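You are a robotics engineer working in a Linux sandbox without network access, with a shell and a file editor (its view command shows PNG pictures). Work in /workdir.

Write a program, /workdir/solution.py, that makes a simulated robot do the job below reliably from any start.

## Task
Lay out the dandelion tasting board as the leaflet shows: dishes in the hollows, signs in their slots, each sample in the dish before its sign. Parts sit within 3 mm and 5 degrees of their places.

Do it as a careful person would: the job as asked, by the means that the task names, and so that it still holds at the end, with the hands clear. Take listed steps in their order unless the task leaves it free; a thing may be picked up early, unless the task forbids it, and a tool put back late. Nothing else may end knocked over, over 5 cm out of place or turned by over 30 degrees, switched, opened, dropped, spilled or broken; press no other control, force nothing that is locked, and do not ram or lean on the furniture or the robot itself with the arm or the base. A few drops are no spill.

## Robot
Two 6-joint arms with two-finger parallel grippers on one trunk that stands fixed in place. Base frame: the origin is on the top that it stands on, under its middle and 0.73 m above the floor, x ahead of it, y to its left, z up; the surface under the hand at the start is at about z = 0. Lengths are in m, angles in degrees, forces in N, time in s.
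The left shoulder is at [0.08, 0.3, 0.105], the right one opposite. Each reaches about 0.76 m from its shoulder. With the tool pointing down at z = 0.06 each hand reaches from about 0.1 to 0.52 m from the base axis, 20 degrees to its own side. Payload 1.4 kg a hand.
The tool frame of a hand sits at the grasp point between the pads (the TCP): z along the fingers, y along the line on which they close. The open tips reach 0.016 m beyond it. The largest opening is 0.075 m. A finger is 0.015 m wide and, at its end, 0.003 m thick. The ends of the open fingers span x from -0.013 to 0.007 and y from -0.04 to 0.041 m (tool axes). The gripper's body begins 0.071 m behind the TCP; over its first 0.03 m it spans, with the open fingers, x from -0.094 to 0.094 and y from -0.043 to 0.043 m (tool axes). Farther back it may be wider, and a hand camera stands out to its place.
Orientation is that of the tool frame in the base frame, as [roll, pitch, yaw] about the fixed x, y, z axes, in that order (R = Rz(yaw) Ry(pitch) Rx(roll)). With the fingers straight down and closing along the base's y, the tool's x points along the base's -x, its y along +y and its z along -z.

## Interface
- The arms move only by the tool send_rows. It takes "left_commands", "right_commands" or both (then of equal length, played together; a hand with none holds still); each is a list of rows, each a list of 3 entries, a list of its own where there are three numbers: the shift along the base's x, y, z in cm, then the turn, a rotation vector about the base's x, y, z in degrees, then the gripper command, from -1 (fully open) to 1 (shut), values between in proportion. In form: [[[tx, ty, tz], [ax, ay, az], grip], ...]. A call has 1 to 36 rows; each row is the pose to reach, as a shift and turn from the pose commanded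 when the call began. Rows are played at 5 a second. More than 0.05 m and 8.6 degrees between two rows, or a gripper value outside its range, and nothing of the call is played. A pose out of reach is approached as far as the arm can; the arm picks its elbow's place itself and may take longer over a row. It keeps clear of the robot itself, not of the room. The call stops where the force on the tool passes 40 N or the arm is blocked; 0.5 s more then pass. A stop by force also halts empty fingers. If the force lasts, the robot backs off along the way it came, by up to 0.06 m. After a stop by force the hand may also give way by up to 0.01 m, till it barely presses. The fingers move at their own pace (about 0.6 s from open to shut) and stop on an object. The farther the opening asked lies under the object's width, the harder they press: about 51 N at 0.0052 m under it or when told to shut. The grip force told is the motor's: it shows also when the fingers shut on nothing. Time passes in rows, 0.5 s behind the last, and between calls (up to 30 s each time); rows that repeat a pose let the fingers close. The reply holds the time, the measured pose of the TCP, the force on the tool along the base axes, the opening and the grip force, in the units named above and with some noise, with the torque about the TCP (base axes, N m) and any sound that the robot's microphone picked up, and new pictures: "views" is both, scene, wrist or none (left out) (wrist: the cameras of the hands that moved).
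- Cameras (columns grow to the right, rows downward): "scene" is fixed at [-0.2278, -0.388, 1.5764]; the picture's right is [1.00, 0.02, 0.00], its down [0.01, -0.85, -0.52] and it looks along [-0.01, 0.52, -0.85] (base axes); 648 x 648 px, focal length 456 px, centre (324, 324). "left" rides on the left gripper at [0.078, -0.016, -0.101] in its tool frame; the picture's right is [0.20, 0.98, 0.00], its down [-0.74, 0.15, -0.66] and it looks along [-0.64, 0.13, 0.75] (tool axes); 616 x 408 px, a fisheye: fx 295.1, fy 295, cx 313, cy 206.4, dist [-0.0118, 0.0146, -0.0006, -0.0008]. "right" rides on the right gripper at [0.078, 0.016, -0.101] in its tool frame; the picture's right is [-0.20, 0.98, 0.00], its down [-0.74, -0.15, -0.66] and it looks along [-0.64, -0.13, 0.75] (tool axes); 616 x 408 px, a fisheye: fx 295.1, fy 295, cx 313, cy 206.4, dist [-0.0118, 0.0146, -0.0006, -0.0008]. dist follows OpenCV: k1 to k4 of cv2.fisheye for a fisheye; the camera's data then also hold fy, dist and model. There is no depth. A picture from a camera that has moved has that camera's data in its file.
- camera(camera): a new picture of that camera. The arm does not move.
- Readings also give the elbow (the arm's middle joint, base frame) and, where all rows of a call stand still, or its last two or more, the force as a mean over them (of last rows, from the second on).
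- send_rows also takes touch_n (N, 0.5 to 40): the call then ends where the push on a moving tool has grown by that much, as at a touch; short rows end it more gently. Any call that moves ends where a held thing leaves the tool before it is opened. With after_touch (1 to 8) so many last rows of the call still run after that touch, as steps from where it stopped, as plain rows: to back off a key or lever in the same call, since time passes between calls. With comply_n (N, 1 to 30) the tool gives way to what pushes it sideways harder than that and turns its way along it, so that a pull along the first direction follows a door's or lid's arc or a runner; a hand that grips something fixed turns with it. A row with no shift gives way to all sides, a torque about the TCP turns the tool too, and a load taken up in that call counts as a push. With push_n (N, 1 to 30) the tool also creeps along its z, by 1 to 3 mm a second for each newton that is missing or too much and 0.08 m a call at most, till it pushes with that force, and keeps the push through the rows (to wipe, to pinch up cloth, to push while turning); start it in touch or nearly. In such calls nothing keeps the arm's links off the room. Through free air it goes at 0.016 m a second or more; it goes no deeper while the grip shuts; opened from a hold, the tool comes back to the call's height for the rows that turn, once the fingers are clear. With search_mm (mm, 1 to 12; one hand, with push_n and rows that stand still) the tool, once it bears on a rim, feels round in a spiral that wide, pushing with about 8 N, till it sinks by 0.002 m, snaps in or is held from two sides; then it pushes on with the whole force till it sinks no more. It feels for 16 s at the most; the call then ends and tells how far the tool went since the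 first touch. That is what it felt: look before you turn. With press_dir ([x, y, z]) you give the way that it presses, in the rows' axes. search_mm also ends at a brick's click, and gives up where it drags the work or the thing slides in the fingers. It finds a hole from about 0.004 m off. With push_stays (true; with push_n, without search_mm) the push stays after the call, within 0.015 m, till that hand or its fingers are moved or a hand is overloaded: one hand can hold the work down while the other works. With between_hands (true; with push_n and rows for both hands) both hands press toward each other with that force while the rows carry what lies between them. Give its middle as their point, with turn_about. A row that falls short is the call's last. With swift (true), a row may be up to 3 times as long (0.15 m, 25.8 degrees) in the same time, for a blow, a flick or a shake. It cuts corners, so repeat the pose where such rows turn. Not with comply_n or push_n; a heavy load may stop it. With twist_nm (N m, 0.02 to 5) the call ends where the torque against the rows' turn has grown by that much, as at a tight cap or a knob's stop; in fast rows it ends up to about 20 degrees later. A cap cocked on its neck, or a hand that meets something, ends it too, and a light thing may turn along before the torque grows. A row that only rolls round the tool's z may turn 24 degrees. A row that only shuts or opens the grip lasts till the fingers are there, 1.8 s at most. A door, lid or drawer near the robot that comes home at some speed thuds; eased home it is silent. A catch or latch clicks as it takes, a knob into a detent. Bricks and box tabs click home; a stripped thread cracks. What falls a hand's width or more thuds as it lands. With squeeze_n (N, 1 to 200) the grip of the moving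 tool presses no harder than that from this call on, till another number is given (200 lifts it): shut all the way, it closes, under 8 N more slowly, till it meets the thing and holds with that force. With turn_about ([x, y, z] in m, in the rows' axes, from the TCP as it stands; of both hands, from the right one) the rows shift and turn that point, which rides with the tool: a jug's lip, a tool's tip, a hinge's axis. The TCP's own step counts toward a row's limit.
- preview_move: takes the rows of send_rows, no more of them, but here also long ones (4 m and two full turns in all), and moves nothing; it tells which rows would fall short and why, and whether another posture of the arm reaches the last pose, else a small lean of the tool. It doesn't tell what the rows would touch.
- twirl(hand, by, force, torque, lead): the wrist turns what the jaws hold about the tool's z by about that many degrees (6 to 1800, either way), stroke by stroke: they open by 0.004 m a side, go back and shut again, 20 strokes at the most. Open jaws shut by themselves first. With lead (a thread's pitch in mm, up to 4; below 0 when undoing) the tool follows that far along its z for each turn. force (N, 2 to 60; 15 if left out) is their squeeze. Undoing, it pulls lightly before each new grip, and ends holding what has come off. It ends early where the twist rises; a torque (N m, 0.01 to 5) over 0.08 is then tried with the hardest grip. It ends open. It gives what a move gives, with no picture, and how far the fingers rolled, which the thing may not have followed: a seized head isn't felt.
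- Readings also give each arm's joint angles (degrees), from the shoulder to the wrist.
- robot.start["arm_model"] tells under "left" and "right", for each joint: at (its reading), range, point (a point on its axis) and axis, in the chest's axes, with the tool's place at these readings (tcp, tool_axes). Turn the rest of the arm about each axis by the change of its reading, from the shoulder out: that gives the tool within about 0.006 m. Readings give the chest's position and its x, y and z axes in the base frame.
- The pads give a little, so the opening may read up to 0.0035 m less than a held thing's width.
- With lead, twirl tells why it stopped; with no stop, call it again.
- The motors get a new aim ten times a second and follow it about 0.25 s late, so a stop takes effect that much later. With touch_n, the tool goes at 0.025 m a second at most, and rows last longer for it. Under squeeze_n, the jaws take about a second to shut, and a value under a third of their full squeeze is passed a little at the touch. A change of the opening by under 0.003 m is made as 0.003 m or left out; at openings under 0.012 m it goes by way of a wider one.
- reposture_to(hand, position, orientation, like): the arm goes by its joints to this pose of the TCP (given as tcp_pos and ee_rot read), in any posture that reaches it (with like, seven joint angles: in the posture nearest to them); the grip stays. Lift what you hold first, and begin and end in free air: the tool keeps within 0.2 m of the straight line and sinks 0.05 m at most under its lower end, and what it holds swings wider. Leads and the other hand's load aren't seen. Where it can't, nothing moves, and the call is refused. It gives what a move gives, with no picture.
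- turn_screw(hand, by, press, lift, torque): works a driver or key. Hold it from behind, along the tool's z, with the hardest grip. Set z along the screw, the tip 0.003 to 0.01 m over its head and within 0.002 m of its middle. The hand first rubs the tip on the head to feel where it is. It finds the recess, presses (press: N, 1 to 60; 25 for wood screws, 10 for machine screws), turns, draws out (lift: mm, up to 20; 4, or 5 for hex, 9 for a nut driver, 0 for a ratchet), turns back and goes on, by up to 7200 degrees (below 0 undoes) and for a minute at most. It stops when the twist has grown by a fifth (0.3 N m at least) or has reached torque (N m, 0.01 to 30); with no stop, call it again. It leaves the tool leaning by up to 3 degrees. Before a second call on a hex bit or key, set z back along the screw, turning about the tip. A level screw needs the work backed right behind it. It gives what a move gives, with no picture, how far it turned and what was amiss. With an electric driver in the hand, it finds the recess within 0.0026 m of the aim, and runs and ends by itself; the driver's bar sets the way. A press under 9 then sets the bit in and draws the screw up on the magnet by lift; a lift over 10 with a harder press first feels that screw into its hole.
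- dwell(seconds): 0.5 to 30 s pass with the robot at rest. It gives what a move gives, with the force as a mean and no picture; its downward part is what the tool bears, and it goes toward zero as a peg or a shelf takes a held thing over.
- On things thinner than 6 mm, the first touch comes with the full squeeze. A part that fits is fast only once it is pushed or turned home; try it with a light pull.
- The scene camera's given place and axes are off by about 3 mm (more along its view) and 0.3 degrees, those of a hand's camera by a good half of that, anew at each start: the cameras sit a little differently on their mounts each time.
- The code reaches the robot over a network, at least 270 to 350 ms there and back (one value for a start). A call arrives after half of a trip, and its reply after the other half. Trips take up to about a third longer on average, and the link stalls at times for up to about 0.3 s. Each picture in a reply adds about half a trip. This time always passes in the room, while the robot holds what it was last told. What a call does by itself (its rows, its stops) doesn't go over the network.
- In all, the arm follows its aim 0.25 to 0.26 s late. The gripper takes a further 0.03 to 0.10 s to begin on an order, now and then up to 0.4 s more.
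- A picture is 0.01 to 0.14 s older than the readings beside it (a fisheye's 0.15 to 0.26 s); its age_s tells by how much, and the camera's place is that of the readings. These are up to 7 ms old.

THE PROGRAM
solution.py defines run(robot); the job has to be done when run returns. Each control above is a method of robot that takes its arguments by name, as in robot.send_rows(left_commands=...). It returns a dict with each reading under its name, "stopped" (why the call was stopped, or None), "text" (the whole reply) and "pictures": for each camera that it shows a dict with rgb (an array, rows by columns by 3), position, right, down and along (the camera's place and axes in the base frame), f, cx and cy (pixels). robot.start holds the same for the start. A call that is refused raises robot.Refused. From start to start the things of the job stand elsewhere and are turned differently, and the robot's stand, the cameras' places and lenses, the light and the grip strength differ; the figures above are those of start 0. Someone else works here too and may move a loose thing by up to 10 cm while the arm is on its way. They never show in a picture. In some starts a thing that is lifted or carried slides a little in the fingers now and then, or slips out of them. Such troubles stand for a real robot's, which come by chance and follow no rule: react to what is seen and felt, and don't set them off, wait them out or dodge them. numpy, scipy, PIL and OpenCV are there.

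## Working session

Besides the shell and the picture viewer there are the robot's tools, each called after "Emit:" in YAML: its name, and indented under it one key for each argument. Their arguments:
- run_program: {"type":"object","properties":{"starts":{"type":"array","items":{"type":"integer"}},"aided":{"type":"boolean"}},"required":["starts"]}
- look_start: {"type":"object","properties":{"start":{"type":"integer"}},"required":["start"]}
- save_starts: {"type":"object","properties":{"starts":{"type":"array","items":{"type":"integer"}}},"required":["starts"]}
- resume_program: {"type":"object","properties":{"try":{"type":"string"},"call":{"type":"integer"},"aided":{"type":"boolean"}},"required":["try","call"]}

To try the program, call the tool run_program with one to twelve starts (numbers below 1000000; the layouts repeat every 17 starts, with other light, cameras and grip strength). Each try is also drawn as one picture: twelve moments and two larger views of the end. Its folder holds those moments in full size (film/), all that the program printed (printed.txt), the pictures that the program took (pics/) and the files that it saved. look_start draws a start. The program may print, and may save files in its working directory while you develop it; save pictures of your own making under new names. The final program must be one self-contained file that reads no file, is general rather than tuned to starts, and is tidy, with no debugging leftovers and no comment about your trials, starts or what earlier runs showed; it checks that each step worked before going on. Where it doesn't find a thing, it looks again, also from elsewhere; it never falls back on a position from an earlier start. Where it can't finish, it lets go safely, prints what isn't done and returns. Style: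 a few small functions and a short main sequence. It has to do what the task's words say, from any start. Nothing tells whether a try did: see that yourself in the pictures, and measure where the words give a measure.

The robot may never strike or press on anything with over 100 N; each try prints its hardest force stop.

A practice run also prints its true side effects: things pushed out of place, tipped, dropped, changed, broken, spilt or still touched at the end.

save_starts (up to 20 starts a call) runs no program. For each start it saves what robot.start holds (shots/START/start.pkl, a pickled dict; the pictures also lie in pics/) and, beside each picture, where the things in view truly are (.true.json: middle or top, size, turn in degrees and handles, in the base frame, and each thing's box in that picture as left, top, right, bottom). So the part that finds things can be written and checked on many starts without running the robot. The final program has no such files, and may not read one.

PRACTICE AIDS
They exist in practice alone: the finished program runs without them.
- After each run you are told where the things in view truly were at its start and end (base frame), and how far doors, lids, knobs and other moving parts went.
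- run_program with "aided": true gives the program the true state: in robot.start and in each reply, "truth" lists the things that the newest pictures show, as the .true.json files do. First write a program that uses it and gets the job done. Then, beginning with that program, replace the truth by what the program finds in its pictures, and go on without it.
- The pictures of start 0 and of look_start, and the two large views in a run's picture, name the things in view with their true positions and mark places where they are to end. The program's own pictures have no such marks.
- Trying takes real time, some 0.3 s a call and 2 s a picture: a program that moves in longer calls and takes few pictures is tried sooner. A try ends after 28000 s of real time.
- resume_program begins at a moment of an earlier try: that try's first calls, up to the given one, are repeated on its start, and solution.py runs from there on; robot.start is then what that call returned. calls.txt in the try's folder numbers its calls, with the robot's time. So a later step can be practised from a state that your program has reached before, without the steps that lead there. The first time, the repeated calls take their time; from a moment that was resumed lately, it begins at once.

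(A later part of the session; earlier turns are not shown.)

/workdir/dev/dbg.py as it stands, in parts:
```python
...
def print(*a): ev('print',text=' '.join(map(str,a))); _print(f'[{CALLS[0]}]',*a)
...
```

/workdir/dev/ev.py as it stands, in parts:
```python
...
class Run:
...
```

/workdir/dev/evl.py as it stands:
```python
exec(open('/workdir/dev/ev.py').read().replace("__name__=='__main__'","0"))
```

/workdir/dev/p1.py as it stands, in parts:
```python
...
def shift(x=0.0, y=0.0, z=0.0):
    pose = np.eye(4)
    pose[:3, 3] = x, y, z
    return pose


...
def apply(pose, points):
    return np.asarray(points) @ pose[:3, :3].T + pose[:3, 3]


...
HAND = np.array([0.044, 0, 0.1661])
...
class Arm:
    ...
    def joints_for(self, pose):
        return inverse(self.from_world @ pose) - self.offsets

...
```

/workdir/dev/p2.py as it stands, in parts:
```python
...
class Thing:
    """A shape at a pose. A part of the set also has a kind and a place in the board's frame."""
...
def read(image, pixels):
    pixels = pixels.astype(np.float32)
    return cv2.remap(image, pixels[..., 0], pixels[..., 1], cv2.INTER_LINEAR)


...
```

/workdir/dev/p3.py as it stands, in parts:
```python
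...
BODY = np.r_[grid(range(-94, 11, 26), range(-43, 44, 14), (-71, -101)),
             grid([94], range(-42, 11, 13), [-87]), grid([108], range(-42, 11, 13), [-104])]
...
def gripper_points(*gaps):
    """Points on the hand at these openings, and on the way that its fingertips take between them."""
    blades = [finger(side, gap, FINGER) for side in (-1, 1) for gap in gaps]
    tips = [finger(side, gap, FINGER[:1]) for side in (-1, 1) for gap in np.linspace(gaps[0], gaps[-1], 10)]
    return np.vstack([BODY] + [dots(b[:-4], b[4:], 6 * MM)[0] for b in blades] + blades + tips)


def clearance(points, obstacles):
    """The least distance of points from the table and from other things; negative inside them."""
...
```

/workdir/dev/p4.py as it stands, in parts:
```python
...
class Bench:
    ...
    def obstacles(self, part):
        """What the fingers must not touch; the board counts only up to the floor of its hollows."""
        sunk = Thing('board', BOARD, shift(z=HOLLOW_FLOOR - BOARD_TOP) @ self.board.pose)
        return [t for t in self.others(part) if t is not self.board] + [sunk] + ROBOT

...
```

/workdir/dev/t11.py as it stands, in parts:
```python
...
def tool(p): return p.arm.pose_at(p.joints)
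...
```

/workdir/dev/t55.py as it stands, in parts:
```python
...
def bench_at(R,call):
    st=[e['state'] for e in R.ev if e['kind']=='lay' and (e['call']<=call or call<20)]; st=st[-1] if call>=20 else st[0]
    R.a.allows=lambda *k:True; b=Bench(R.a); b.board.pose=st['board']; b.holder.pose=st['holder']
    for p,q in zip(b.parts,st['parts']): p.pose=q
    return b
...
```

Emit:
run_program:
  starts: [153,154,156,157,158,159,160,163,166,167]
  aided: true

```text
start 153: the program ran to its end; ended at 1036 s after 291 calls; force stops 0; side effects: none; picture: runs/023_start153/film.png
truly, at the start (base frame, m): tasting board middle [0.414, 0.311, 0.013], turned -81.0 degrees; tasting dish middle [0.248, 0.547, 0.011], turned -97.0 degrees; lettuce sign middle [0.438, -0.004, 0.038], turned -87.0 degrees; lettuce heart middle [0.203, 0.115, 0.014], turned 19.0 degrees; tasting dish middle [0.222, 0.635, 0.011], turned -105.0 degrees; leaf sign middle [0.491, 0.059, 0.038], turned -87.0 degrees; dandelion leaf sprig middle [0.228, 0.43, 0.01], turned -89.0 degrees; tasting dish middle [0.464, 0.556, 0.011], turned -83.0 degrees; flower sign middle [0.494, -0.001, 0.038], turned -87.0 degrees; dandelion bloom middle [0.311, 0.076, 0.009], turned -68.0 degrees; tasting dish middle [0.458, 0.67, 0.011], turned -79.0 degrees; root sign middle [0.435, 0.056, 0.038], turned -87.0 degrees; root stick middle [0.219, 0.25, 0.01], turned 72.0 degrees; mill hopper middle [0.452, -0.255, 0.023], turned -90.0 degrees; grounds drawer middle [0.298, -0.246, 0.024], turned -86.0 degrees; spindle cap middle [0.377, -0.135, 0.009], turned -90.0 degrees
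truly, at the end (base frame, m): tasting board middle [0.414, 0.311, 0.013], turned -81.0 degrees; tasting dish middle [0.414, 0.19, 0.031], turned -81.0 degrees; lettuce sign middle [0.458, 0.439, 0.042], turned -83.0 degrees; lettuce heart middle [0.379, 0.428, 0.038], turned 9.0 degrees; tasting dish middle [0.402, 0.269, 0.031], turned -81.0 degrees; leaf sign middle [0.47, 0.36, 0.042], turned -82.0 degrees; dandelion leaf sprig middle [0.228, 0.43, 0.01], turned -89.0 degrees; tasting dish middle [0.39, 0.348, 0.031], turned -81.0 degrees; flower sign middle [0.481, 0.281, 0.042], turned -81.0 degrees; dandelion bloom middle [0.311, 0.076, 0.009], turned -68.0 degrees; tasting dish middle [0.379, 0.428, 0.031], turned -81.0 degrees; root sign middle [0.504, 0.142, 0.017], turned -70.0 degrees; root stick middle [0.219, 0.25, 0.01], turned 72.0 degrees; mill hopper middle [0.452, -0.255, 0.023], turned -90.0 degrees; grounds drawer middle [0.298, -0.246, 0.024], turned -86.0 degrees; spindle cap middle [0.377, -0.135, 0.009], turned -90.0 degrees
['bloom sign', 'root sign', 'lettuce']
[130] Trying again: INJECTED drop of root sign
[148] Trying again: no grasp takes the root sign to its place
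[150] Trying again: no grasp takes the root sign to its place
[152] Trying again: no grasp takes the root sign to its place
[154] Trying again: no grasp takes the root sign to its place
[156] Trying again: no grasp takes the root sign to its place
[158] Trying again: no grasp takes the root sign to its place
[173] Trying again: INJECTED drop of bloom sign
[240] Trying again: INJECTED drop of lettuce
[281] Trying again: no grasp takes the root sign to its place
[283] Trying again: no grasp takes the root sign to its place
[290] Not in its place: root sign
dis(-0.9,0.5,z20,0d,t0) dis(-0.4,0.4,z20,0d,t0) dis(0.1,0.3,z20,0d,t0) dis(1.7,1.0,z20,0d,t0) rooS-- bloS(-0.1,-0.1,z10,0d,t0) sprS(1.4,-0.4,z10,-1d,t0) letS(1.9,-0.5,z10,-2d,t0) blo-- roo-- let(1.7,1.0,z24,0d,t0) spr--
calls 290 pics 174 cpu 62

start 154: the program ran to its end; ended at 1460 s after 424 calls; force stops 1, the hardest at 40 N; side effects: none; picture: runs/023_start154/film.png
truly, at the start (base frame, m): tasting board middle [0.428, 0.309, 0.013], turned -86.0 degrees; tasting dish middle [0.284, 0.55, 0.011], turned -91.0 degrees; lettuce sign middle [0.419, 0.025, 0.038], turned -99.0 degrees; lettuce heart middle [0.334, 0.024, 0.014], turned -19.0 degrees; tasting dish middle [0.253, 0.646, 0.011], turned -94.0 degrees; leaf sign middle [0.484, 0.076, 0.038], turned -99.0 degrees; dandelion leaf sprig middle [0.263, 0.37, 0.01], turned -108.0 degrees; tasting dish middle [0.409, 0.545, 0.011], turned -71.0 degrees; flower sign middle [0.475, 0.017, 0.038], turned -99.0 degrees; dandelion bloom middle [0.24, 0.121, 0.009], turned -116.0 degrees; tasting dish middle [0.551, 0.603, 0.011], turned -85.0 degrees; root sign middle [0.428, 0.085, 0.038], turned -99.0 degrees; root stick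 middle [0.281, 0.207, 0.01], turned 95.0 degrees; mill hopper middle [0.452, -0.255, 0.023], turned -90.0 degrees; grounds drawer middle [0.298, -0.246, 0.024], turned -86.0 degrees; spindle cap middle [0.377, -0.135, 0.009], turned -90.0 degrees
truly, at the end (base frame, m): tasting board middle [0.428, 0.309, 0.013], turned -86.0 degrees; tasting dish middle [0.416, 0.188, 0.031], turned -86.0 degrees; lettuce sign middle [0.272, 0.446, 0.003], turned -94.0 degrees; lettuce heart middle [0.334, 0.024, 0.014], turned -19.0 degrees; tasting dish middle [0.407, 0.348, 0.031], turned -86.0 degrees; leaf sign middle [0.487, 0.353, 0.042], turned -86.0 degrees; dandelion leaf sprig middle [0.407, 0.348, 0.034], turned 4.0 degrees; tasting dish middle [0.412, 0.267, 0.031], turned -86.0 degrees; flower sign middle [0.492, 0.273, 0.042], turned -86.0 degrees; dandelion bloom middle [0.24, 0.121, 0.009], turned -116.0 degrees; tasting dish middle [0.402, 0.428, 0.031], turned -87.0 degrees; root sign middle [0.496, 0.193, 0.042], turned -86.0 degrees; root stick middle [0.281, 0.207, 0.01], turned 95.0 degrees; mill hopper middle [0.452, -0.255, 0.023], turned -90.0 degrees; grounds drawer middle [0.298, -0.246, 0.024], turned -86.0 degrees; spindle cap middle [0.377, -0.135, 0.009], turned -90.0 degrees
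['lettuce sign', 'sprig sign', 'sprig']
[64] Trying again: the dish for the sprig is no longer where it was
[163] Trying again: INJECTED drop of lettuce sign
[205] Trying again: the fingers do not get down beside the lettuce sign
[217] Trying again: the fingers do not get down beside the lettuce sign
[228] Trying again: stopped in row 6 (left hand): the force on the tool passed its limit at 40 N (the readings are from after the stop); the commanded pose is now the measured one
[240] Trying again: the fingers do not get down beside the lettuce sign
[252] Trying again: the fingers do not get down beside the lettuce sign
[268] Trying again: INJECTED drop of sprig sign
[337] Trying again: INJECTED drop of sprig
[405] Trying again: the fingers do not get down beside the lettuce sign
[417] Trying again: the fingers do not get down beside the lettuce sign
[423] Not in its place: lettuce sign
dis(-2.4,0.1,z20,0d,t0) dis(-0.9,-0.8,z20,0d,t0) dis(-0.2,0.4,z20,0d,t0) dis(0.4,0.5,z20,-1d,t0) rooS(-1.9,-0.5,z10,0d,t3) bloS(-0.3,-0.4,z10,0d,t0) sprS(0.3,-0.2,z10,0d,t0) letS-- let-- blo-- roo-- spr(-0.2,0.4,z24,0d,t0)
calls 423 pics 228 cpu 73

start 156: the program ran to its end; ended at 1526 s after 440 calls; force stops 0; side effects: none; picture: runs/023_start156/film.png
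truly, at the start (base frame, m): tasting board middle [0.362, 0.366, 0.013], turned -94.0 degrees; tasting dish middle [0.232, 0.602, 0.011], turned -96.0 degrees; lettuce sign middle [0.383, 0.054, 0.038], turned -74.0 degrees; lettuce heart middle [0.261, 0.032, 0.014], turned -35.0 degrees; tasting dish middle [0.17, 0.705, 0.011], turned -58.0 degrees; leaf sign middle [0.42, 0.127, 0.038], turned -74.0 degrees; dandelion leaf sprig middle [0.177, 0.386, 0.01], turned -57.0 degrees; tasting dish middle [0.395, 0.599, 0.011], turned -90.0 degrees; flower sign middle [0.436, 0.069, 0.038], turned -74.0 degrees; tasting dish middle [0.432, 0.681, 0.011], turned -80.0 degrees; root sign middle [0.366, 0.111, 0.038], turned -74.0 degrees; root stick middle [0.201, 0.227, 0.01], turned 82.0 degrees; mill hopper middle [0.402, -0.205, 0.023], turned -90.0 degrees; tasting leaflet middle [0.578, 0.371, 0.133], turned -91.0 degrees; grounds drawer middle [0.248, -0.196, 0.024], turned -86.0 degrees; burr spindle middle [0.397, -0.505, 0.073], turned -90.0 degrees
truly, at the end (base frame, m): tasting board middle [0.362, 0.366, 0.013], turned -94.0 degrees; tasting dish middle [0.336, 0.248, 0.031], turned -94.0 degrees; lettuce sign middle [0.433, 0.482, 0.042], turned -94.0 degrees; lettuce heart middle [0.261, 0.032, 0.014], turned -35.0 degrees; tasting dish middle [0.346, 0.407, 0.031], turned -95.0 degrees; leaf sign middle [0.426, 0.402, 0.042], turned -94.0 degrees; dandelion leaf sprig middle [0.347, 0.405, 0.032], turned -4.0 degrees; tasting dish middle [0.34, 0.327, 0.031], turned -94.0 degrees; flower sign middle [0.516, 0.134, 0.003], turned -93.0 degrees; tasting dish middle [0.354, 0.488, 0.031], turned -94.0 degrees; root sign middle [0.383, 0.249, 0.047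], turned 97.0 degrees; root stick middle [0.201, 0.227, 0.01], turned 82.0 degrees; mill hopper middle [0.402, -0.205, 0.023], turned -90.0 degrees; grounds drawer middle [0.248, -0.196, 0.024], turned -86.0 degrees; burr spindle middle [0.397, -0.505, 0.073], turned -90.0 degrees; spindle holder middle [0.397, -0.505, 0.01], turned -90.0 degrees
['bloom sign', 'root sign', 'sprig']
[119] Trying again: INJECTED drop of root sign
[143] Trying again: the root sign is no longer where it was
[146] Trying again: no grasp takes the root sign to its place
[157] Trying again: the root sign is no longer where it was
[160] Trying again: no grasp takes the root sign to its place
[170] Trying again: the root sign is no longer where it was
[180] Trying again: the root sign is no longer where it was
[238] Trying again: INJECTED drop of bloom sign
[275] Trying again: the fingers do not get down beside the bloom sign
[286] Trying again: the fingers do not get down beside the bloom sign
[296] Trying again: the fingers do not get down beside the bloom sign
[306] Trying again: the fingers do not get down beside the bloom sign
[316] Trying again: the fingers do not get down beside the bloom sign
[326] Trying again: the fingers do not get down beside the bloom sign
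[343] Trying again: INJECTED drop of sprig
[402] Trying again: no grasp takes the root sign to its place
[405] Trying again: no grasp takes the root sign to its place
[419] Trying again: the fingers do not get down beside the bloom sign
[432] Trying again: the fingers do not get down beside the bloom sign
[439] Not in its place: root sign, bloom sign
dis(0.3,0.5,z20,0d,t0) dis(-1.2,-0.4,z20,0d,t0) dis(-0.8,-0.2,z20,-1d,t0) dis(1.5,1.1,z20,0d,t0) bloS-- rooS(-32.5,4.7,z24,-169d,t111) sprS(-0.3,0.4,z10,0d,t3) letS(1.1,0.7,z10,0d,t0) let-- blo-- roo-- spr(0.3,-2.1,z14,0d,t170)
calls 439 pics 234 cpu 88

start 157: the program ran to its end; ended at 1105 s after 324 calls; force stops 0; side effects: none; picture: runs/023_start157/film.png
truly, at the start (base frame, m): tasting board middle [0.393, 0.372, 0.013], turned -94.0 degrees; tasting dish middle [0.204, 0.564, 0.011], turned -103.0 degrees; lettuce sign middle [0.38, 0.026, 0.038], turned -98.0 degrees; lettuce heart middle [0.216, 0.078, 0.014], turned -4.0 degrees; tasting dish middle [0.279, 0.685, 0.011], turned -123.0 degrees; leaf sign middle [0.444, 0.078, 0.038], turned -98.0 degrees; dandelion leaf sprig middle [0.236, 0.464, 0.01], turned -77.0 degrees; tasting dish middle [0.454, 0.599, 0.011], turned -99.0 degrees; flower sign middle [0.436, 0.019, 0.038], turned -98.0 degrees; dandelion bloom middle [0.231, 0.164, 0.009], turned -114.0 degrees; tasting dish middle [0.429, 0.719, 0.011], turned -92.0 degrees; root sign middle [0.388, 0.086, 0.038], turned -98.0 degrees; root stick middle [0.225, 0.308, 0.01], turned 113.0 degrees; mill hopper middle [0.452, -0.205, 0.023], turned -90.0 degrees; grounds drawer middle [0.298, -0.196, 0.024], turned -86.0 degrees; tasting leaflet middle [0.613, 0.335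, 0.133], turned -86.0 degrees
truly, at the end (base frame, m): tasting board middle [0.393, 0.372, 0.013], turned -94.0 degrees; tasting dish middle [0.367, 0.254, 0.031], turned -94.0 degrees; lettuce sign middle [0.461, 0.488, 0.042], turned -94.0 degrees; lettuce heart middle [0.216, 0.078, 0.014], turned -4.0 degrees; tasting dish middle [0.373, 0.334, 0.031], turned -94.0 degrees; leaf sign middle [0.41, 0.099, 0.023], turned -87.0 degrees; dandelion leaf sprig middle [0.374, 0.412, 0.032], turned 0.0 degrees; tasting dish middle [0.377, 0.414, 0.031], turned -93.0 degrees; flower sign middle [0.452, 0.328, 0.042], turned -94.0 degrees; dandelion bloom middle [0.231, 0.164, 0.009], turned -114.0 degrees; tasting dish middle [0.382, 0.494, 0.031], turned -94.0 degrees; root sign middle [0.447, 0.249, 0.042], turned -94.0 degrees; root stick middle [0.225, 0.308, 0.01], turned 113.0 degrees; mill hopper middle [0.452, -0.205, 0.023], turned -90.0 degrees; grounds drawer middle [0.298, -0.196, 0.024], turned -86.0 degrees; burr spindle middle [0.447, -0.505, 0.073], turned -90.0 degrees
['sprig sign', 'bloom sign', 'sprig']
[61] Trying again: the dish for the sprig is no longer where it was
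[171] Trying again: INJECTED drop of sprig sign
[189] Trying again: no grasp takes the sprig sign to its place
[191] Trying again: no grasp takes the sprig sign to its place
[193] Trying again: no grasp takes the sprig sign to its place
[195] Trying again: no grasp takes the sprig sign to its place
[197] Trying again: no grasp takes the sprig sign to its place
[199] Trying again: no grasp takes the sprig sign to its place
[214] Trying again: INJECTED drop of bloom sign
[264] Trying again: INJECTED drop of sprig
[284] Trying again: the sprig is no longer where it was
[316] Trying again: no grasp takes the sprig sign to its place
[318] Trying again: no grasp takes the sprig sign to its place
[323] Not in its place: sprig sign
dis(0.3,0.5,z20,0d,t0) dis(0.7,0.7,z20,0d,t0) dis(-0.9,0.8,z20,1d,t0) dis(-1.5,0.9,z20,0d,t0) sprS-- rooS(0.8,1.1,z10,0d,t0) bloS(0.3,0.2,z10,0d,t0) letS(-1.9,0.5,z10,0d,t3) let-- blo-- roo-- spr(-3.7,-1.4,z14,4d,t170)
calls 323 pics 184 cpu 65

start 158: the program ran to its end; ended at 1604 s after 446 calls; force stops 0; side effects: none; picture: runs/023_start158/film.png
truly, at the start (base frame, m): tasting board middle [0.357, 0.357, 0.013], turned -92.0 degrees; tasting dish middle [0.191, 0.602, 0.011], turned -96.0 degrees; lettuce sign middle [0.431, 0.065, 0.038], turned -112.0 degrees; lettuce heart middle [0.344, 0.046, 0.014], turned -1.0 degrees; tasting dish middle [0.202, 0.698, 0.011], turned -80.0 degrees; leaf sign middle [0.506, 0.099, 0.038], turned -112.0 degrees; dandelion leaf sprig middle [0.159, 0.417, 0.01], turned -117.0 degrees; tasting dish middle [0.393, 0.587, 0.011], turned -82.0 degrees; flower sign middle [0.483, 0.044, 0.038], turned -112.0 degrees; dandelion bloom middle [0.337, 0.11, 0.009], turned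 -88.0 degrees; tasting dish middle [0.405, 0.686, 0.011], turned -123.0 degrees; root sign middle [0.454, 0.121, 0.038], turned -112.0 degrees; root stick middle [0.226, 0.339, 0.01], turned 89.0 degrees; mill hopper middle [0.402, -0.205, 0.023], turned -90.0 degrees; tasting leaflet middle [0.577, 0.383, 0.133], turned -90.0 degrees; grounds drawer middle [0.248, -0.196, 0.024], turned -86.0 degrees
truly, at the end (base frame, m): tasting board middle [0.357, 0.357, 0.013], turned -92.0 degrees; tasting dish middle [0.335, 0.239, 0.031], turned -92.0 degrees; lettuce sign middle [0.219, 0.47, 0.003], turned -144.0 degrees; lettuce heart middle [0.344, 0.046, 0.014], turned -1.0 degrees; tasting dish middle [0.339, 0.318, 0.031], turned -92.0 degrees; leaf sign middle [0.42, 0.396, 0.042], turned -92.0 degrees; dandelion leaf sprig middle [0.159, 0.417, 0.01], turned -117.0 degrees; tasting dish middle [0.34, 0.399, 0.031], turned -92.0 degrees; flower sign middle [0.418, 0.316, 0.042], turned 88.0 degrees; dandelion bloom middle [0.338, 0.319, 0.033], turned 109.0 degrees; tasting dish middle [0.343, 0.478, 0.031], turned -92.0 degrees; root sign middle [0.416, 0.236, 0.042], turned -92.0 degrees; root stick middle [0.226, 0.339, 0.01], turned 89.0 degrees; mill hopper middle [0.402, -0.205, 0.023], turned -90.0 degrees; grounds drawer middle [0.248, -0.196, 0.024], turned -86.0 degrees; burr spindle middle [0.397, -0.505, 0.073], turned -90.0 degrees
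['lettuce sign', 'bloom sign', 'bloom']
[145] Trying again: INJECTED drop of lettuce sign
[199] Trying again: the lettuce sign is no longer where it was
[208] Trying again: the lettuce sign is no longer where it was
[231] Trying again: the fingers do not get down beside the lettuce sign
[242] Trying again: the fingers do not get down beside the lettuce sign
[253] Trying again: the fingers do not get down beside the lettuce sign
[291] Trying again: INJECTED drop of bloom sign
[375] Trying again: INJECTED drop of bloom
[430] Trying again: the fingers do not get down beside the lettuce sign
[440] Trying again: the fingers do not get down beside the lettuce sign
[445] Not in its place: lettuce sign
dis(0.1,1.3,z20,0d,t0) dis(1.4,0.4,z20,0d,t0) dis(-0.5,1.4,z20,0d,t0) dis(-0.2,0.4,z20,0d,t0) rooS(1.6,1.1,z10,0d,t0) bloS(0.8,1.2,z10,-180d,t0) sprS(0.0,1.2,z10,0d,t0) letS-- let-- blo(0.3,1.4,z24,111d,t0) roo-- spr--
calls 445 pics 262 cpu 90

start 159: the program ran to its end; ended at 1038 s after 291 calls; force stops 0; side effects: none; picture: runs/023_start159/film.png
truly, at the start (base frame, m): tasting board middle [0.401, 0.326, 0.013], turned -95.0 degrees; tasting dish middle [0.225, 0.56, 0.011], turned -93.0 degrees; lettuce sign middle [0.404, 0.021, 0.038], turned -79.0 degrees; lettuce heart middle [0.157, 0.06, 0.014], turned -6.0 degrees; tasting dish middle [0.25, 0.653, 0.011], turned -73.0 degrees; leaf sign middle [0.447, 0.091, 0.038], turned -79.0 degrees; dandelion leaf sprig middle [0.23, 0.387, 0.01], turned -55.0 degrees; tasting dish middle [0.449, 0.551, 0.011], turned -88.0 degrees; flower sign middle [0.459, 0.032, 0.038], turned -79.0 degrees; dandelion bloom middle [0.254, 0.13, 0.009], turned -113.0 degrees; tasting dish middle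 [0.423, 0.647, 0.011], turned -102.0 degrees; root sign middle [0.392, 0.08, 0.038], turned -79.0 degrees; root stick middle [0.22, 0.244, 0.01], turned 101.0 degrees; mill hopper middle [0.452, -0.255, 0.023], turned -90.0 degrees; grounds drawer middle [0.298, -0.246, 0.024], turned -86.0 degrees; spindle cap middle [0.377, -0.135, 0.009], turned -90.0 degrees
truly, at the end (base frame, m): tasting board middle [0.401, 0.327, 0.013], turned -95.0 degrees; tasting dish middle [0.373, 0.209, 0.031], turned -95.0 degrees; lettuce sign middle [0.474, 0.441, 0.042], turned -95.0 degrees; lettuce heart middle [0.157, 0.06, 0.014], turned -6.0 degrees; tasting dish middle [0.38, 0.288, 0.031], turned -95.0 degrees; leaf sign middle [0.466, 0.361, 0.042], turned -95.0 degrees; dandelion leaf sprig middle [0.23, 0.387, 0.01], turned -55.0 degrees; tasting dish middle [0.386, 0.368, 0.031], turned -95.0 degrees; flower sign middle [0.46, 0.281, 0.042], turned -95.0 degrees; dandelion bloom middle [0.379, 0.288, 0.033], turned 21.0 degrees; tasting dish middle [0.394, 0.447, 0.031], turned -95.0 degrees; root sign middle [0.452, 0.202, 0.042], turned -95.0 degrees; root stick middle [0.22, 0.244, 0.01], turned 101.0 degrees; mill hopper middle [0.452, -0.255, 0.023], turned -90.0 degrees; grounds drawer middle [0.298, -0.246, 0.024], turned -86.0 degrees; spindle cap middle [0.377, -0.135, 0.009], turned -90.0 degrees
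['lettuce sign', 'bloom']
[131] Trying again: INJECTED drop of lettuce sign
[243] Trying again: INJECTED drop of bloom
[290] The board is laid out.
dis(0.4,0.0,z20,0d,t0) dis(0.5,-0.7,z20,0d,t0) dis(-0.5,-0.5,z20,0d,t0) dis(0.6,-1.1,z20,0d,t0) rooS(0.1,-0.1,z10,0d,t3) bloS(1.2,-0.7,z10,0d,t0) sprS(0.2,-0.5,z10,0d,t0) letS(1.2,-0.1,z10,0d,t0) let-- roo-- blo(-0.5,-0.8,z24,26d,t0) spr--
calls 290 pics 181 cpu 58

start 160: the program ran to its end; ended at 1192 s after 347 calls; force stops 0; side effects: none; picture: runs/023_start160/film.png
truly, at the start (base frame, m): tasting board middle [0.389, 0.331, 0.013], turned -89.0 degrees; tasting dish middle [0.218, 0.532, 0.011], turned -108.0 degrees; lettuce sign middle [0.432, 0.028, 0.038], turned -65.0 degrees; tasting dish middle [0.242, 0.661, 0.011], turned -84.0 degrees; leaf sign middle [0.458, 0.106, 0.038], turned -65.0 degrees; dandelion leaf sprig middle [0.212, 0.361, 0.01], turned -55.0 degrees; tasting dish middle [0.431, 0.546, 0.011], turned -93.0 degrees; flower sign middle [0.483, 0.051, 0.038], turned -65.0 degrees; dandelion bloom middle [0.293, 0.046, 0.009], turned -64.0 degrees; tasting dish middle [0.397, 0.671, 0.011], turned -88.0 degrees; root sign middle [0.407, 0.082, 0.038], turned -65.0 degrees; root stick middle [0.247, 0.18, 0.01], turned 101.0 degrees; mill hopper middle [0.452, -0.255, 0.023], turned -90.0 degrees; grounds drawer middle [0.298, -0.246, 0.024], turned -86.0 degrees; spindle cap middle [0.377, -0.135, 0.009], turned -90.0 degrees; tasting leaflet middle [0.628, 0.293, 0.133], turned -90.0 degrees
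truly, at the end (base frame, m): tasting board middle [0.389, 0.331, 0.013], turned -89.0 degrees; tasting dish middle [0.37, 0.291, 0.031], turned -89.0 degrees; lettuce sign middle [0.449, 0.452, 0.042], turned -91.0 degrees; lettuce heart middle [0.206, 0.056, 0.014], turned -6.0 degrees; tasting dish middle [0.371, 0.211, 0.031], turned -89.0 degrees; leaf sign middle [0.449, 0.372, 0.042], turned -90.0 degrees; dandelion leaf sprig middle [0.37, 0.371, 0.034], turned 2.0 degrees; tasting dish middle [0.37, 0.451, 0.031], turned -90.0 degrees; flower sign middle [0.451, 0.292, 0.042], turned -90.0 degrees; dandelion bloom middle [0.293, 0.046, 0.009], turned -64.0 degrees; tasting dish middle [0.37, 0.37, 0.031], turned -89.0 degrees; root sign middle [0.452, 0.212, 0.042], turned 91.0 degrees; root stick middle [0.247, 0.18, 0.01], turned 101.0 degrees; mill hopper middle [0.452, -0.255, 0.023], turned -90.0 degrees; grounds drawer middle [0.298, -0.246, 0.024], turned -86.0 degrees; spindle cap middle [0.377, -0.135, 0.009], turned -90.0 degrees
['sprig sign', 'root sign', 'sprig']
[133] Trying again: INJECTED drop of root sign
[212] Trying again: INJECTED drop of sprig sign
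[261] Trying again: INJECTED drop of sprig
[346] The board is laid out.
dis(-2.1,0.3,z20,0d,t0) dis(-1.7,0.3,z20,0d,t0) dis(-0.3,-0.7,z20,0d,t0) dis(1.1,0.3,z20,-1d,t0) rooS(-0.7,-0.1,z10,-180d,t0) bloS(-0.3,-0.1,z10,-1d,t0) sprS(-0.9,-0.1,z10,-1d,t3) letS(0.5,-0.1,z10,-2d,t0) blo-- let-- roo-- spr(-0.3,0.3,z24,1d,t0)
calls 346 pics 209 cpu 67

start 163: the program ran to its end; ended at 1505 s after 399 calls; force stops 0; side effects: none; picture: runs/023_start163/film.png
truly, at the start (base frame, m): tasting board middle [0.393, 0.368, 0.013], turned -94.0 degrees; tasting dish middle [0.294, 0.607, 0.011], turned -90.0 degrees; lettuce sign middle [0.399, 0.025, 0.038], turned -92.0 degrees; lettuce heart middle [0.184, 0.131, 0.014], turned -36.0 degrees; tasting dish middle [0.305, 0.687, 0.011], turned -105.0 degrees; leaf sign middle [0.457, 0.083, 0.038], turned -92.0 degrees; dandelion leaf sprig middle [0.231, 0.448, 0.01], turned -55.0 degrees; tasting dish middle [0.423, 0.593, 0.011], turned -87.0 degrees; flower sign middle [0.455, 0.023, 0.038], turned -92.0 degrees; dandelion bloom middle [0.311, 0.084, 0.009], turned -102.0 degrees; tasting dish middle [0.469, 0.712, 0.011], turned -70.0 degrees; root sign middle [0.401, 0.085, 0.038], turned -92.0 degrees; root stick middle [0.226, 0.324, 0.01], turned 90.0 degrees; mill hopper middle [0.452, -0.205, 0.023], turned -90.0 degrees; grounds drawer middle [0.298, -0.196, 0.024], turned -86.0 degrees; burr spindle middle [0.447, -0.505, 0.073], turned -90.0 degrees
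truly, at the end (base frame, m): tasting board middle [0.393, 0.368, 0.013], turned -94.0 degrees; tasting dish middle [0.367, 0.25, 0.031], turned -94.0 degrees; lettuce sign middle [0.462, 0.483, 0.042], turned -94.0 degrees; lettuce heart middle [0.184, 0.131, 0.014], turned -36.0 degrees; tasting dish middle [0.378, 0.41, 0.031], turned -94.0 degrees; leaf sign middle [0.458, 0.403, 0.042], turned -95.0 degrees; dandelion leaf sprig middle [0.231, 0.448, 0.01], turned -55.0 degrees; tasting dish middle [0.373, 0.33, 0.031], turned -94.0 degrees; flower sign middle [0.453, 0.323, 0.042], turned -93.0 degrees; dandelion bloom middle [0.31, 0.081, 0.009], turned -101.0 degrees; tasting dish middle [0.384, 0.489, 0.031], turned -95.0 degrees; root sign middle [0.289, 0.124, 0.003], turned -84.0 degrees; root stick middle [0.253, 0.335, 0.009], turned 50.0 degrees; mill hopper middle [0.452, -0.205, 0.023], turned -90.0 degrees; grounds drawer middle [0.298, -0.196, 0.024], turned -86.0 degrees; burr spindle middle [0.447, -0.505, 0.073], turned -90.0 degrees
['bloom sign', 'root sign', 'root']
[149] Trying again: INJECTED drop of root sign
[167] Trying again: no grasp takes the root sign to its place
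[170] Trying again: no grasp takes the root sign to its place
[173] Trying again: no grasp takes the root sign to its place
[176] Trying again: no grasp takes the root sign to its place
[179] Trying again: no grasp takes the root sign to its place
[182] Trying again: no grasp takes the root sign to its place
[198] Trying again: INJECTED drop of bloom sign
[267] Trying again: INJECTED drop of root
[302] Trying again: the root is no longer where it was
[331] Trying again: the root is not to be seen
[338] Trying again: no grasp takes the root sign to its place
[341] Trying again: no grasp takes the root sign to its place
[366] Trying again: the root is no longer where it was
[394] Trying again: the root is not to be seen
[398] Not in its place: root sign, root
dis(0.3,0.5,z20,0d,t0) dis(0.7,0.7,z20,0d,t0) dis(0.1,0.9,z20,0d,t0) dis(0.6,0.1,z20,-1d,t0) rooS-- bloS(1.4,-0.7,z10,1d,t0) sprS(0.8,-0.6,z10,-1d,t0) letS(-0.8,-0.5,z10,0d,t4) blo-- let-- roo-- spr--
calls 398 pics 257 cpu 97

start 166: the program ran to its end; ended at 1601 s after 444 calls; force stops 0; side effects: none; picture: runs/023_start166/film.png
truly, at the start (base frame, m): tasting board middle [0.426, 0.321, 0.013], turned -90.0 degrees; tasting dish middle [0.197, 0.527, 0.011], turned -116.0 degrees; lettuce sign middle [0.384, 0.041, 0.038], turned -102.0 degrees; lettuce heart middle [0.237, 0.032, 0.014], turned -8.0 degrees; tasting dish middle [0.266, 0.626, 0.011], turned -84.0 degrees; leaf sign middle [0.452, 0.088, 0.038], turned -102.0 degrees; dandelion leaf sprig middle [0.303, 0.455, 0.01], turned -93.0 degrees; tasting dish middle [0.431, 0.551, 0.011], turned -78.0 degrees; flower sign middle [0.439, 0.029, 0.038], turned -102.0 degrees; dandelion bloom middle [0.227, 0.197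, 0.009], turned -99.0 degrees; tasting dish middle [0.521, 0.633, 0.011], turned -86.0 degrees; root sign middle [0.397, 0.1, 0.038], turned -102.0 degrees; root stick middle [0.288, 0.221, 0.01], turned 73.0 degrees; mill hopper middle [0.452, -0.255, 0.023], turned -90.0 degrees; grounds drawer middle [0.298, -0.246, 0.024], turned -86.0 degrees; spindle cap middle [0.377, -0.135, 0.009], turned -90.0 degrees
truly, at the end (base frame, m): tasting board middle [0.426, 0.321, 0.013], turned -90.0 degrees; tasting dish middle [0.407, 0.281, 0.031], turned -90.0 degrees; lettuce sign middle [0.252, 0.296, 0.003], turned -171.0 degrees; lettuce heart middle [0.237, 0.032, 0.014], turned -8.0 degrees; tasting dish middle [0.407, 0.201, 0.031], turned -90.0 degrees; leaf sign middle [0.486, 0.36, 0.042], turned -90.0 degrees; dandelion leaf sprig middle [0.315, 0.456, 0.01], turned -85.0 degrees; tasting dish middle [0.407, 0.361, 0.031], turned -90.0 degrees; flower sign middle [0.486, 0.281, 0.042], turned -90.0 degrees; dandelion bloom middle [0.227, 0.197, 0.009], turned -99.0 degrees; tasting dish middle [0.408, 0.441, 0.031], turned -91.0 degrees; root sign middle [0.487, 0.201, 0.042], turned -90.0 degrees; root stick middle [0.407, 0.201, 0.034], turned -1.0 degrees; mill hopper middle [0.452, -0.255, 0.023], turned -90.0 degrees; grounds drawer middle [0.298, -0.246, 0.024], turned -86.0 degrees; spindle cap middle [0.377, -0.135, 0.009], turned -90.0 degrees
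['lettuce sign', 'root']
[49] Trying again: stopped in row 8 (left hand): the held thing left the tool; the commanded pose is now the measured one
[176] Trying again: INJECTED drop of lettuce sign
[231] Trying again: the fingers do not get down beside the lettuce sign
[242] Trying again: the fingers do not get down beside the lettuce sign
[258] Trying again: stopped in row 3 (left hand): the held thing left the tool; the commanded pose is now the measured one
[279] Trying again: the fingers do not get down beside the lettuce sign
[289] Trying again: the fingers do not get down beside the lettuce sign
[345] Trying again: INJECTED drop of root
[396] Trying again: the fingers do not get down beside the lettuce sign
[424] Trying again: stopped in row 4 (left hand): the held thing left the tool; the commanded pose is now the measured one
[443] Not in its place: lettuce sign
dis(-1.0,0.0,z20,0d,t0) dis(-1.0,0.0,z20,0d,t0) dis(-1.0,-0.0,z20,0d,t0) dis(-0.0,0.0,z20,-1d,t0) rooS(-0.6,0.0,z10,0d,t0) bloS(-1.6,0.0,z10,0d,t4) letS-- sprS(-1.6,-1.0,z10,0d,t4) let-- blo-- roo(-1.0,0.0,z24,-1d,t0) spr--
calls 443 pics 275 cpu 101

start 167: the program ran to its end; ended at 1785 s after 493 calls; force stops 0; side effects: none; picture: runs/023_start167/film.png
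truly, at the start (base frame, m): tasting board middle [0.388, 0.361, 0.013], turned -89.0 degrees; tasting dish middle [0.226, 0.596, 0.011], turned -69.0 degrees; lettuce sign middle [0.393, 0.033, 0.038], turned -85.0 degrees; tasting dish middle [0.302, 0.704, 0.011], turned -100.0 degrees; leaf sign middle [0.444, 0.097, 0.038], turned -85.0 degrees; dandelion leaf sprig middle [0.239, 0.464, 0.01], turned -85.0 degrees; tasting dish middle [0.506, 0.612, 0.011], turned -91.0 degrees; flower sign middle [0.449, 0.037, 0.038], turned -85.0 degrees; dandelion bloom middle [0.296, 0.109, 0.009], turned -129.0 degrees; tasting dish middle [0.375, 0.618, 0.011], turned -98.0 degrees; root sign middle [0.389, 0.092, 0.038], turned -85.0 degrees; root stick middle [0.226, 0.344, 0.01], turned 114.0 degrees; mill hopper middle [0.452, -0.205, 0.023], turned -90.0 degrees; grounds drawer middle [0.298, -0.196, 0.024], turned -86.0 degrees; burr spindle middle [0.447, -0.505, 0.073], turned -90.0 degrees; tasting leaflet middle [0.631, 0.294, 0.133], turned -89.0 degrees
truly, at the end (base frame, m): tasting board middle [0.388, 0.361, 0.013], turned -89.0 degrees; tasting dish middle [0.371, 0.241, 0.031], turned -89.0 degrees; lettuce sign middle [0.22, 0.215, 0.003], turned -11.0 degrees; lettuce heart middle [0.212, 0.099, 0.014], turned -8.0 degrees; tasting dish middle [0.369, 0.4, 0.031], turned 91.0 degrees; leaf sign middle [0.449, 0.402, 0.042], turned -89.0 degrees; dandelion leaf sprig middle [0.391, 0.399, 0.045], turned -177.0 degrees; tasting dish middle [0.368, 0.481, 0.031], turned -90.0 degrees; flower sign middle [0.23, 0.0, 0.003], turned 89.0 degrees; dandelion bloom middle [0.296, 0.109, 0.009], turned -129.0 degrees; tasting dish middle [0.37, 0.322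, 0.031], turned -89.0 degrees; root sign middle [0.451, 0.242, 0.042], turned -89.0 degrees; root stick middle [0.226, 0.344, 0.01], turned 114.0 degrees; mill hopper middle [0.452, -0.205, 0.023], turned -90.0 degrees; grounds drawer middle [0.298, -0.196, 0.024], turned -86.0 degrees; burr spindle middle [0.447, -0.505, 0.073], turned -90.0 degrees
['lettuce sign', 'bloom sign', 'sprig']
[112] Trying again: INJECTED drop of lettuce sign
[136] Trying again: the fingers do not get down beside the lettuce sign
[180] Trying again: the fingers do not get down beside the lettuce sign
[189] Trying again: the fingers do not get down beside the lettuce sign
[198] Trying again: the fingers do not get down beside the lettuce sign
[207] Trying again: the fingers do not get down beside the lettuce sign
[242] Trying again: INJECTED drop of bloom sign
[266] Trying again: the bloom sign is no longer where it was
[296] Trying again: the fingers do not get down beside the bloom sign
[309] Trying again: the fingers do not get down beside the bloom sign
[322] Trying again: the fingers do not get down beside the bloom sign
[335] Trying again: the fingers do not get down beside the bloom sign
[372] Trying again: INJECTED drop of sprig
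[453] Trying again: the fingers do not get down beside the bloom sign
[466] Trying again: the fingers do not get down beside the bloom sign
[478] Trying again: the fingers do not get down beside the lettuce sign
[487] Trying again: the fingers do not get down beside the lettuce sign
[492] Not in its place: bloom sign, lettuce sign
dis(-1.1,0.3,z20,0d,t0) dis(-0.7,1.3,z20,0d,t0) dis(-0.3,-0.7,z20,0d,t0) dis(0.1,0.3,z20,-1d,t0) bloS-- letS-- rooS(-0.7,-0.1,z10,0d,t0) sprS(0.1,-0.1,z10,0d,t0) let-- blo-- roo-- spr(21.7,-2.1,z24,-178d,t15)
calls 492 pics 276 cpu 85
```

```bash
cd /workdir/dev; python3 lg.py 023_start154 178 230 | cut -c1-150; python3 lg.py 023_start167 126 137 | cut -c1-150;  python3 lg.py 023_start156 266 276 | cut -c1-150
```

```text
178 sweep/go op75.0
179 find/go op75.0 <0.99 e[ 2 1 -1] y15 t90/88>
180 allows/grip op60.1
181 allowed/allows
182 allowed/allows
183 allowed/allows
184 take_hold/go op60.1 <1.00 e[3 3 1] y1 t90/89>
185 move/take_hold op60.1 miss[0.1 0.1 0.2] z93 <1.00 e[5 2 1] y-22 t90/89>
186 move/take_hold op60.1 miss[0.5 0.6 0.6] z61 <1.00 e[5 2 1] y9 t90/89>
187 take_hold/grip op44.7 g42
188 take_hold/look op44.7 g42
189 carry_to/rise op44.7 g43
190 carry_to/rise op44.7 g42
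191 carry_to/go op44.7 g42 <1.00 e[4 2 3] y9 t90/89>
192 move/carry_to op44.7 g42 miss[-0.7 -0.8 -0.2] z44 <0.99 e[4 2 2] y-175 t91/90>
193 move/carry_to op44.7 g42 miss[2.3 1.6 2.7] z18
194 let_go/grip op50.8
195 let_go/rise op50.8
196 let_go/rise op50.8
197 find/go op74.8 <0.89 e[ 2 4 -5] y90 t90/90>
198 allows/grip op60.1
199 allowed/allows
200 allowed/allows
201 take_hold/go op60.1
202 take_hold/go op60.1 <0.87 e[3 3 1] y155 t90/89>
203 move/take_hold op60.1 miss[-0.4 0.7 0.9] z50 <0.85 e[2 4 1] y157 t90/89>
204 move/take_hold op59.4 F17 miss[ 0.8 -0.1 7.4] z18 <0.86 e[3 4 0] y-179 t90/89>
205 move/take_hold op59.4 F20 miss[-0.3 -0.2 7.3] z18 <0.86 e[ 2 4 -1] y140 t90/89> PRINT Trying again: the fingers do not get down beside the lettuce
206 let_go/rise op60.1
207 let_go/rise op60.1
208 find/go op75.0
209 find/go op75.0 <0.94 e[ 3 5 -6] y-95 t90/90>
210 allows/grip op60.1
211 allowed/allows
212 allowed/allows
213 take_hold/go op60.1
214 take_hold/go op60.1 <0.85 e[3 3 1] y141 t90/89>
215 move/take_hold op60.1 miss[-0.9 -2.1 -5. ] z50 <0.85 e[2 4 0] y170 t90/89>
216 move/take_hold op59.4 F15 miss[0.8 0.1 7.2] z18 <0.86 e[2 4 0] y-174 t90/89>
217 move/take_hold op59.2 F18 miss[0.3 0. 6.9] z17 <0.83 e[2 4 0] y163 t90/89> PRINT Trying again: the fingers do not get down beside the lettuce
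218 let_go/rise op60.1
219 let_go/rise op60.1
220 find/go op75.0
221 find/go op75.0 <0.93 e[ 2 4 -4] y-102 t90/89>
222 allows/grip op60.3
223 allowed/allows
224 allowed/allows
225 take_hold/go op60.3
226 take_hold/go op60.3 <0.86 e[3 3 1] y163 t90/89>
227 move/take_hold op60.3 miss[-0.6 -1. -3.5] z50 <0.83 e[2 4 0] y168 t90/89>
228 move/take_hold op60.3 STOP PRINT Trying again: stopped in row 6 (left hand): the force on the
229 let_go/rise op60.3
230 let_go/rise op60.3

126 sweep/go op75.0
127 sweep/go op75.0
128 find/go op75.0 <0.86 e[ 1 1 -1] y-177 t65/66>
129 allows/grip op60.1
130 allowed/allows
131 allows/grip op21.1
132 allowed/allows
133 allowed/allows
134 take_hold/go op21.1 <0.88 e[1 0 1] y-175 t65/64>
135 move/take_hold op21.1 miss[0.7 0.8 0.5] z76 <0.69 e[ 5 -2 -9] y-173 t65/66>
136 move/take_hold op21.1 F5 miss[-1.2 1.7 12. ] z34 <0.58 e[ 2 -1 -1] y-177 t65/65> PRINT Trying again: the fingers do not get down beside the lettuc
137 let_go/rise op21.1

266 sweep/go op74.9
267 find/go op74.9
268 find/go op74.9 <0.87 e[ 1 -1 0] y-27 t89/93>
269 allows/grip op59.9
270 allowed/allows
271 allowed/allows
272 allowed/allows
273 take_hold/go op59.9 <0.87 e[ 2 -1 3] y180 t90/92>
274 move/take_hold op59.9 F4 miss[ 1.1 -1.1 15.3] z51 sag1.8 <0.73 e[-2 1 5] y157 t90/94>
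275 move/take_hold op59.9 F20 miss[-4.1 -1.4 29.6] z22 sag2.0 <0.74 e[-2 0 3] y159 t90/93> PRINT Trying again: the fingers do not get down beside the 
276 let_go/rise op59.9 F6
```

```bash
cd /workdir/dev; cat > t57.py <<'E'
exec(open('/workdir/dev/t55.py').read().split("if __name__=='__main__':\n  for n,name")[0])
for n in sorted(glob.glob('/workdir/runs/'+sys.argv[1]+'*')):
    R=Run(os.path.basename(n)); last=None
    for e in R.ev:
        if e['kind']=='reach': last=e
        if e['kind']=='fit' and e['who']=='refit': lf=e
        if e['kind']=='print' and 'get down' in e['text']:
            b=bench_at(R,e['call']); part=[p for p in b.parts if e['text'].endswith(p.name)][0]; tool=last['goal']; pts=gripper_points(0.06); W=apply(tool,pts)
            o=[]
            for t in [b.board]+b.obstacles(part):
                c=clearance(W+[0,0,1],[Thing('',t.shape,shift(z=1)@t.pose)])
                if c<0.015: o.append(f'{t.name[:14]} {c*1000:.0f}')
            q=R.a.joints_for(tool); wrist=apply(tool,-HAND)
            print(n[-3:],e['call'],part.name,'miss',(last['miss']*1000).round(),'tcp',(tool[:3,3]*1000).round(),'z',tool[:3,2],'x',tool[:3,0],'body z %.0f'%(apply(tool,BODY)[:,2].min()*1000),o)
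E
python3 t57.py 023
```

```text
154 205 lettuce sign miss [-0. -0.  7.] tcp [238. 453.  18.] z [ 0.64 -0.05 -0.77] x [ 0.76 -0.07  0.64] body z 12 []
154 217 lettuce sign miss [0. 0. 7.] tcp [238. 453.  17.] z [ 0.64 -0.05 -0.77] x [ 0.76 -0.07  0.64] body z 11 []
154 240 lettuce sign miss [-0.  3.  7.] tcp [238. 453.  17.] z [ 0.64 -0.05 -0.77] x [ 0.76 -0.06  0.64] body z 11 []
154 252 lettuce sign miss [0. 1. 7.] tcp [237. 453.  17.] z [ 0.64 -0.05 -0.77] x [ 0.76 -0.06  0.64] body z 11 []
154 405 lettuce sign miss [0. 3. 7.] tcp [238. 452.  17.] z [ 0.64 -0.05 -0.77] x [ 0.76 -0.06  0.64] body z 11 []
154 417 lettuce sign miss [0. 4. 6.] tcp [238. 453.  17.] z [ 0.64 -0.05 -0.77] x [ 0.76 -0.06  0.64] body z 11 []
156 275 bloom sign miss [-4. -1. 30.] tcp [521. 135.  22.] z [ 0.57  0.   -0.82] x [-0.82 -0.   -0.57] body z 39 []
156 286 bloom sign miss [-8.  8. 42.] tcp [529. 133.  18.] z [ 0.34 -0.02 -0.94] x [-0.94  0.06 -0.34] body z 68 []
156 296 bloom sign miss [-10.   4.  35.] tcp [527. 133.  18.] z [ 0.57 -0.03 -0.82] x [-0.82  0.05 -0.57] body z 35 ['holder 15']
156 306 bloom sign miss [-8.  9. 41.] tcp [529. 133.  18.] z [ 0.34 -0.02 -0.94] x [-0.94  0.06 -0.34] body z 68 []
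156 316 bloom sign miss [-11.   5.  33.] tcp [527. 133.  18.] z [ 0.57 -0.03 -0.82] x [-0.82  0.05 -0.57] body z 35 ['holder 15']
156 326 bloom sign miss [-9.  9. 41.] tcp [529. 133.  18.] z [ 0.34 -0.02 -0.94] x [-0.94  0.06 -0.34] body z 68 []
156 419 bloom sign miss [-3.  0. 46.] tcp [527. 134.  18.] z [ 0.57 -0.04 -0.82] x [-0.82  0.05 -0.57] body z 35 ['holder 15']
156 432 bloom sign miss [-9.  9. 40.] tcp [529. 133.  18.] z [ 0.34 -0.02 -0.94] x [-0.94  0.06 -0.34] body z 68 []
158 231 lettuce sign miss [-0.  0.  5.] tcp [199. 500.  18.] z [ 0.37 -0.53 -0.77] x [ 0.44 -0.63  0.64] body z 12 []
158 242 lettuce sign miss [ 0. -0.  6.] tcp [198. 501.  18.] z [ 0.37 -0.53 -0.77] x [ 0.44 -0.63  0.64] body z 12 []
158 253 lettuce sign miss [-0.  0.  5.] tcp [199. 500.  18.] z [ 0.37 -0.53 -0.77] x [ 0.44 -0.63  0.64] body z 12 []
158 430 lettuce sign miss [-0.  0.  5.] tcp [199. 501.  18.] z [ 0.37 -0.53 -0.77] x [ 0.44 -0.63  0.64] body z 12 []
158 440 lettuce sign miss [ 0. -0.  6.] tcp [198. 501.  18.] z [ 0.37 -0.53 -0.77] x [ 0.44 -0.63  0.64] body z 12 []
166 231 lettuce sign miss [-0. -0.  5.] tcp [248. 380.  18.] z [ 0.07 -0.64 -0.77] x [ 0.08 -0.76  0.64] body z 12 ['sprig 8']
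166 242 lettuce sign miss [1. 0. 6.] tcp [247. 380.  18.] z [ 0.07 -0.64 -0.77] x [ 0.08 -0.76  0.64] body z 12 ['sprig 8']
166 279 lettuce sign miss [ 4. -1. 19.] tcp [252. 339.  19.] z [ 0.06 -0.64 -0.77] x [ 0.07 -0.76  0.64] body z 12 ['sprig 8']
166 289 lettuce sign miss [-3. -4.  7.] tcp [252. 339.  18.] z [ 0.06 -0.64 -0.77] x [ 0.07 -0.76  0.64] body z 12 ['sprig 7']
166 396 lettuce sign miss [1. 1. 5.] tcp [252. 339.  17.] z [ 0.05 -0.64 -0.77] x [ 0.07 -0.76  0.64] body z 11 ['sprig 6']
167 136 lettuce sign miss [-1.  2. 12.] tcp [486. 280.  34.] z [ 0.11  0.03 -0.99] x [-0.19  0.98  0.01] body z 98 ['board -12', 'board -6']
167 180 lettuce sign miss [ 3.  1. 23.] tcp [212. 178.  19.] z [ 0.13  0.63 -0.77] x [0.15 0.75 0.64] body z 13 ['lettuce 3']
167 189 lettuce sign miss [ 2.  1. 23.] tcp [213. 179.  19.] z [ 0.13  0.63 -0.77] x [0.15 0.75 0.64] body z 13 ['lettuce 2']
167 198 lettuce sign miss [ 3.  0. 22.] tcp [213. 179.  18.] z [ 0.13  0.63 -0.77] x [0.15 0.75 0.64] body z 12 ['lettuce 2']
167 207 lettuce sign miss [ 2.  1. 22.] tcp [213. 179.  18.] z [ 0.13  0.63 -0.77] x [0.15 0.75 0.64] body z 12 ['lettuce 2']
167 296 bloom sign miss [-0. -2.  6.] tcp [196.  -5.  17.] z [ 0.64 -0.01 -0.77] x [ 0.77 -0.01  0.64] body z 11 ['mast 14']
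167 309 bloom sign miss [-1. -2.  5.] tcp [196.  -5.  17.] z [ 0.64 -0.01 -0.77] x [ 0.77 -0.02  0.64] body z 11 ['mast 14']
167 322 bloom sign miss [-1. -2.  6.] tcp [196.  -5.  17.] z [ 0.64 -0.01 -0.77] x [ 0.77 -0.01  0.64] body z 11 ['mast 14']
167 335 bloom sign miss [-0. -2.  6.] tcp [196.  -5.  17.] z [ 0.64 -0.01 -0.77] x [ 0.77 -0.01  0.64] body z 11 ['mast 14']
167 453 bloom sign miss [-0. -2.  6.] tcp [196.  -5.  17.] z [ 0.64 -0.01 -0.77] x [ 0.77 -0.01  0.64] body z 11 ['mast 14']
167 466 bloom sign miss [-1. -2.  6.] tcp [197.  -5.  17.] z [ 0.64 -0.01 -0.77] x [ 0.77 -0.01  0.64] body z 11 ['mast 14']
167 478 lettuce sign miss [ 3.  0. 22.] tcp [213. 179.  18.] z [ 0.13  0.63 -0.77] x [0.15 0.75 0.64] body z 12 ['lettuce 2']
167 487 lettuce sign miss [ 2.  2. 22.] tcp [213. 179.  18.] z [ 0.13  0.63 -0.77] x [0.15 0.75 0.64] body z 12 ['lettuce 2']
```

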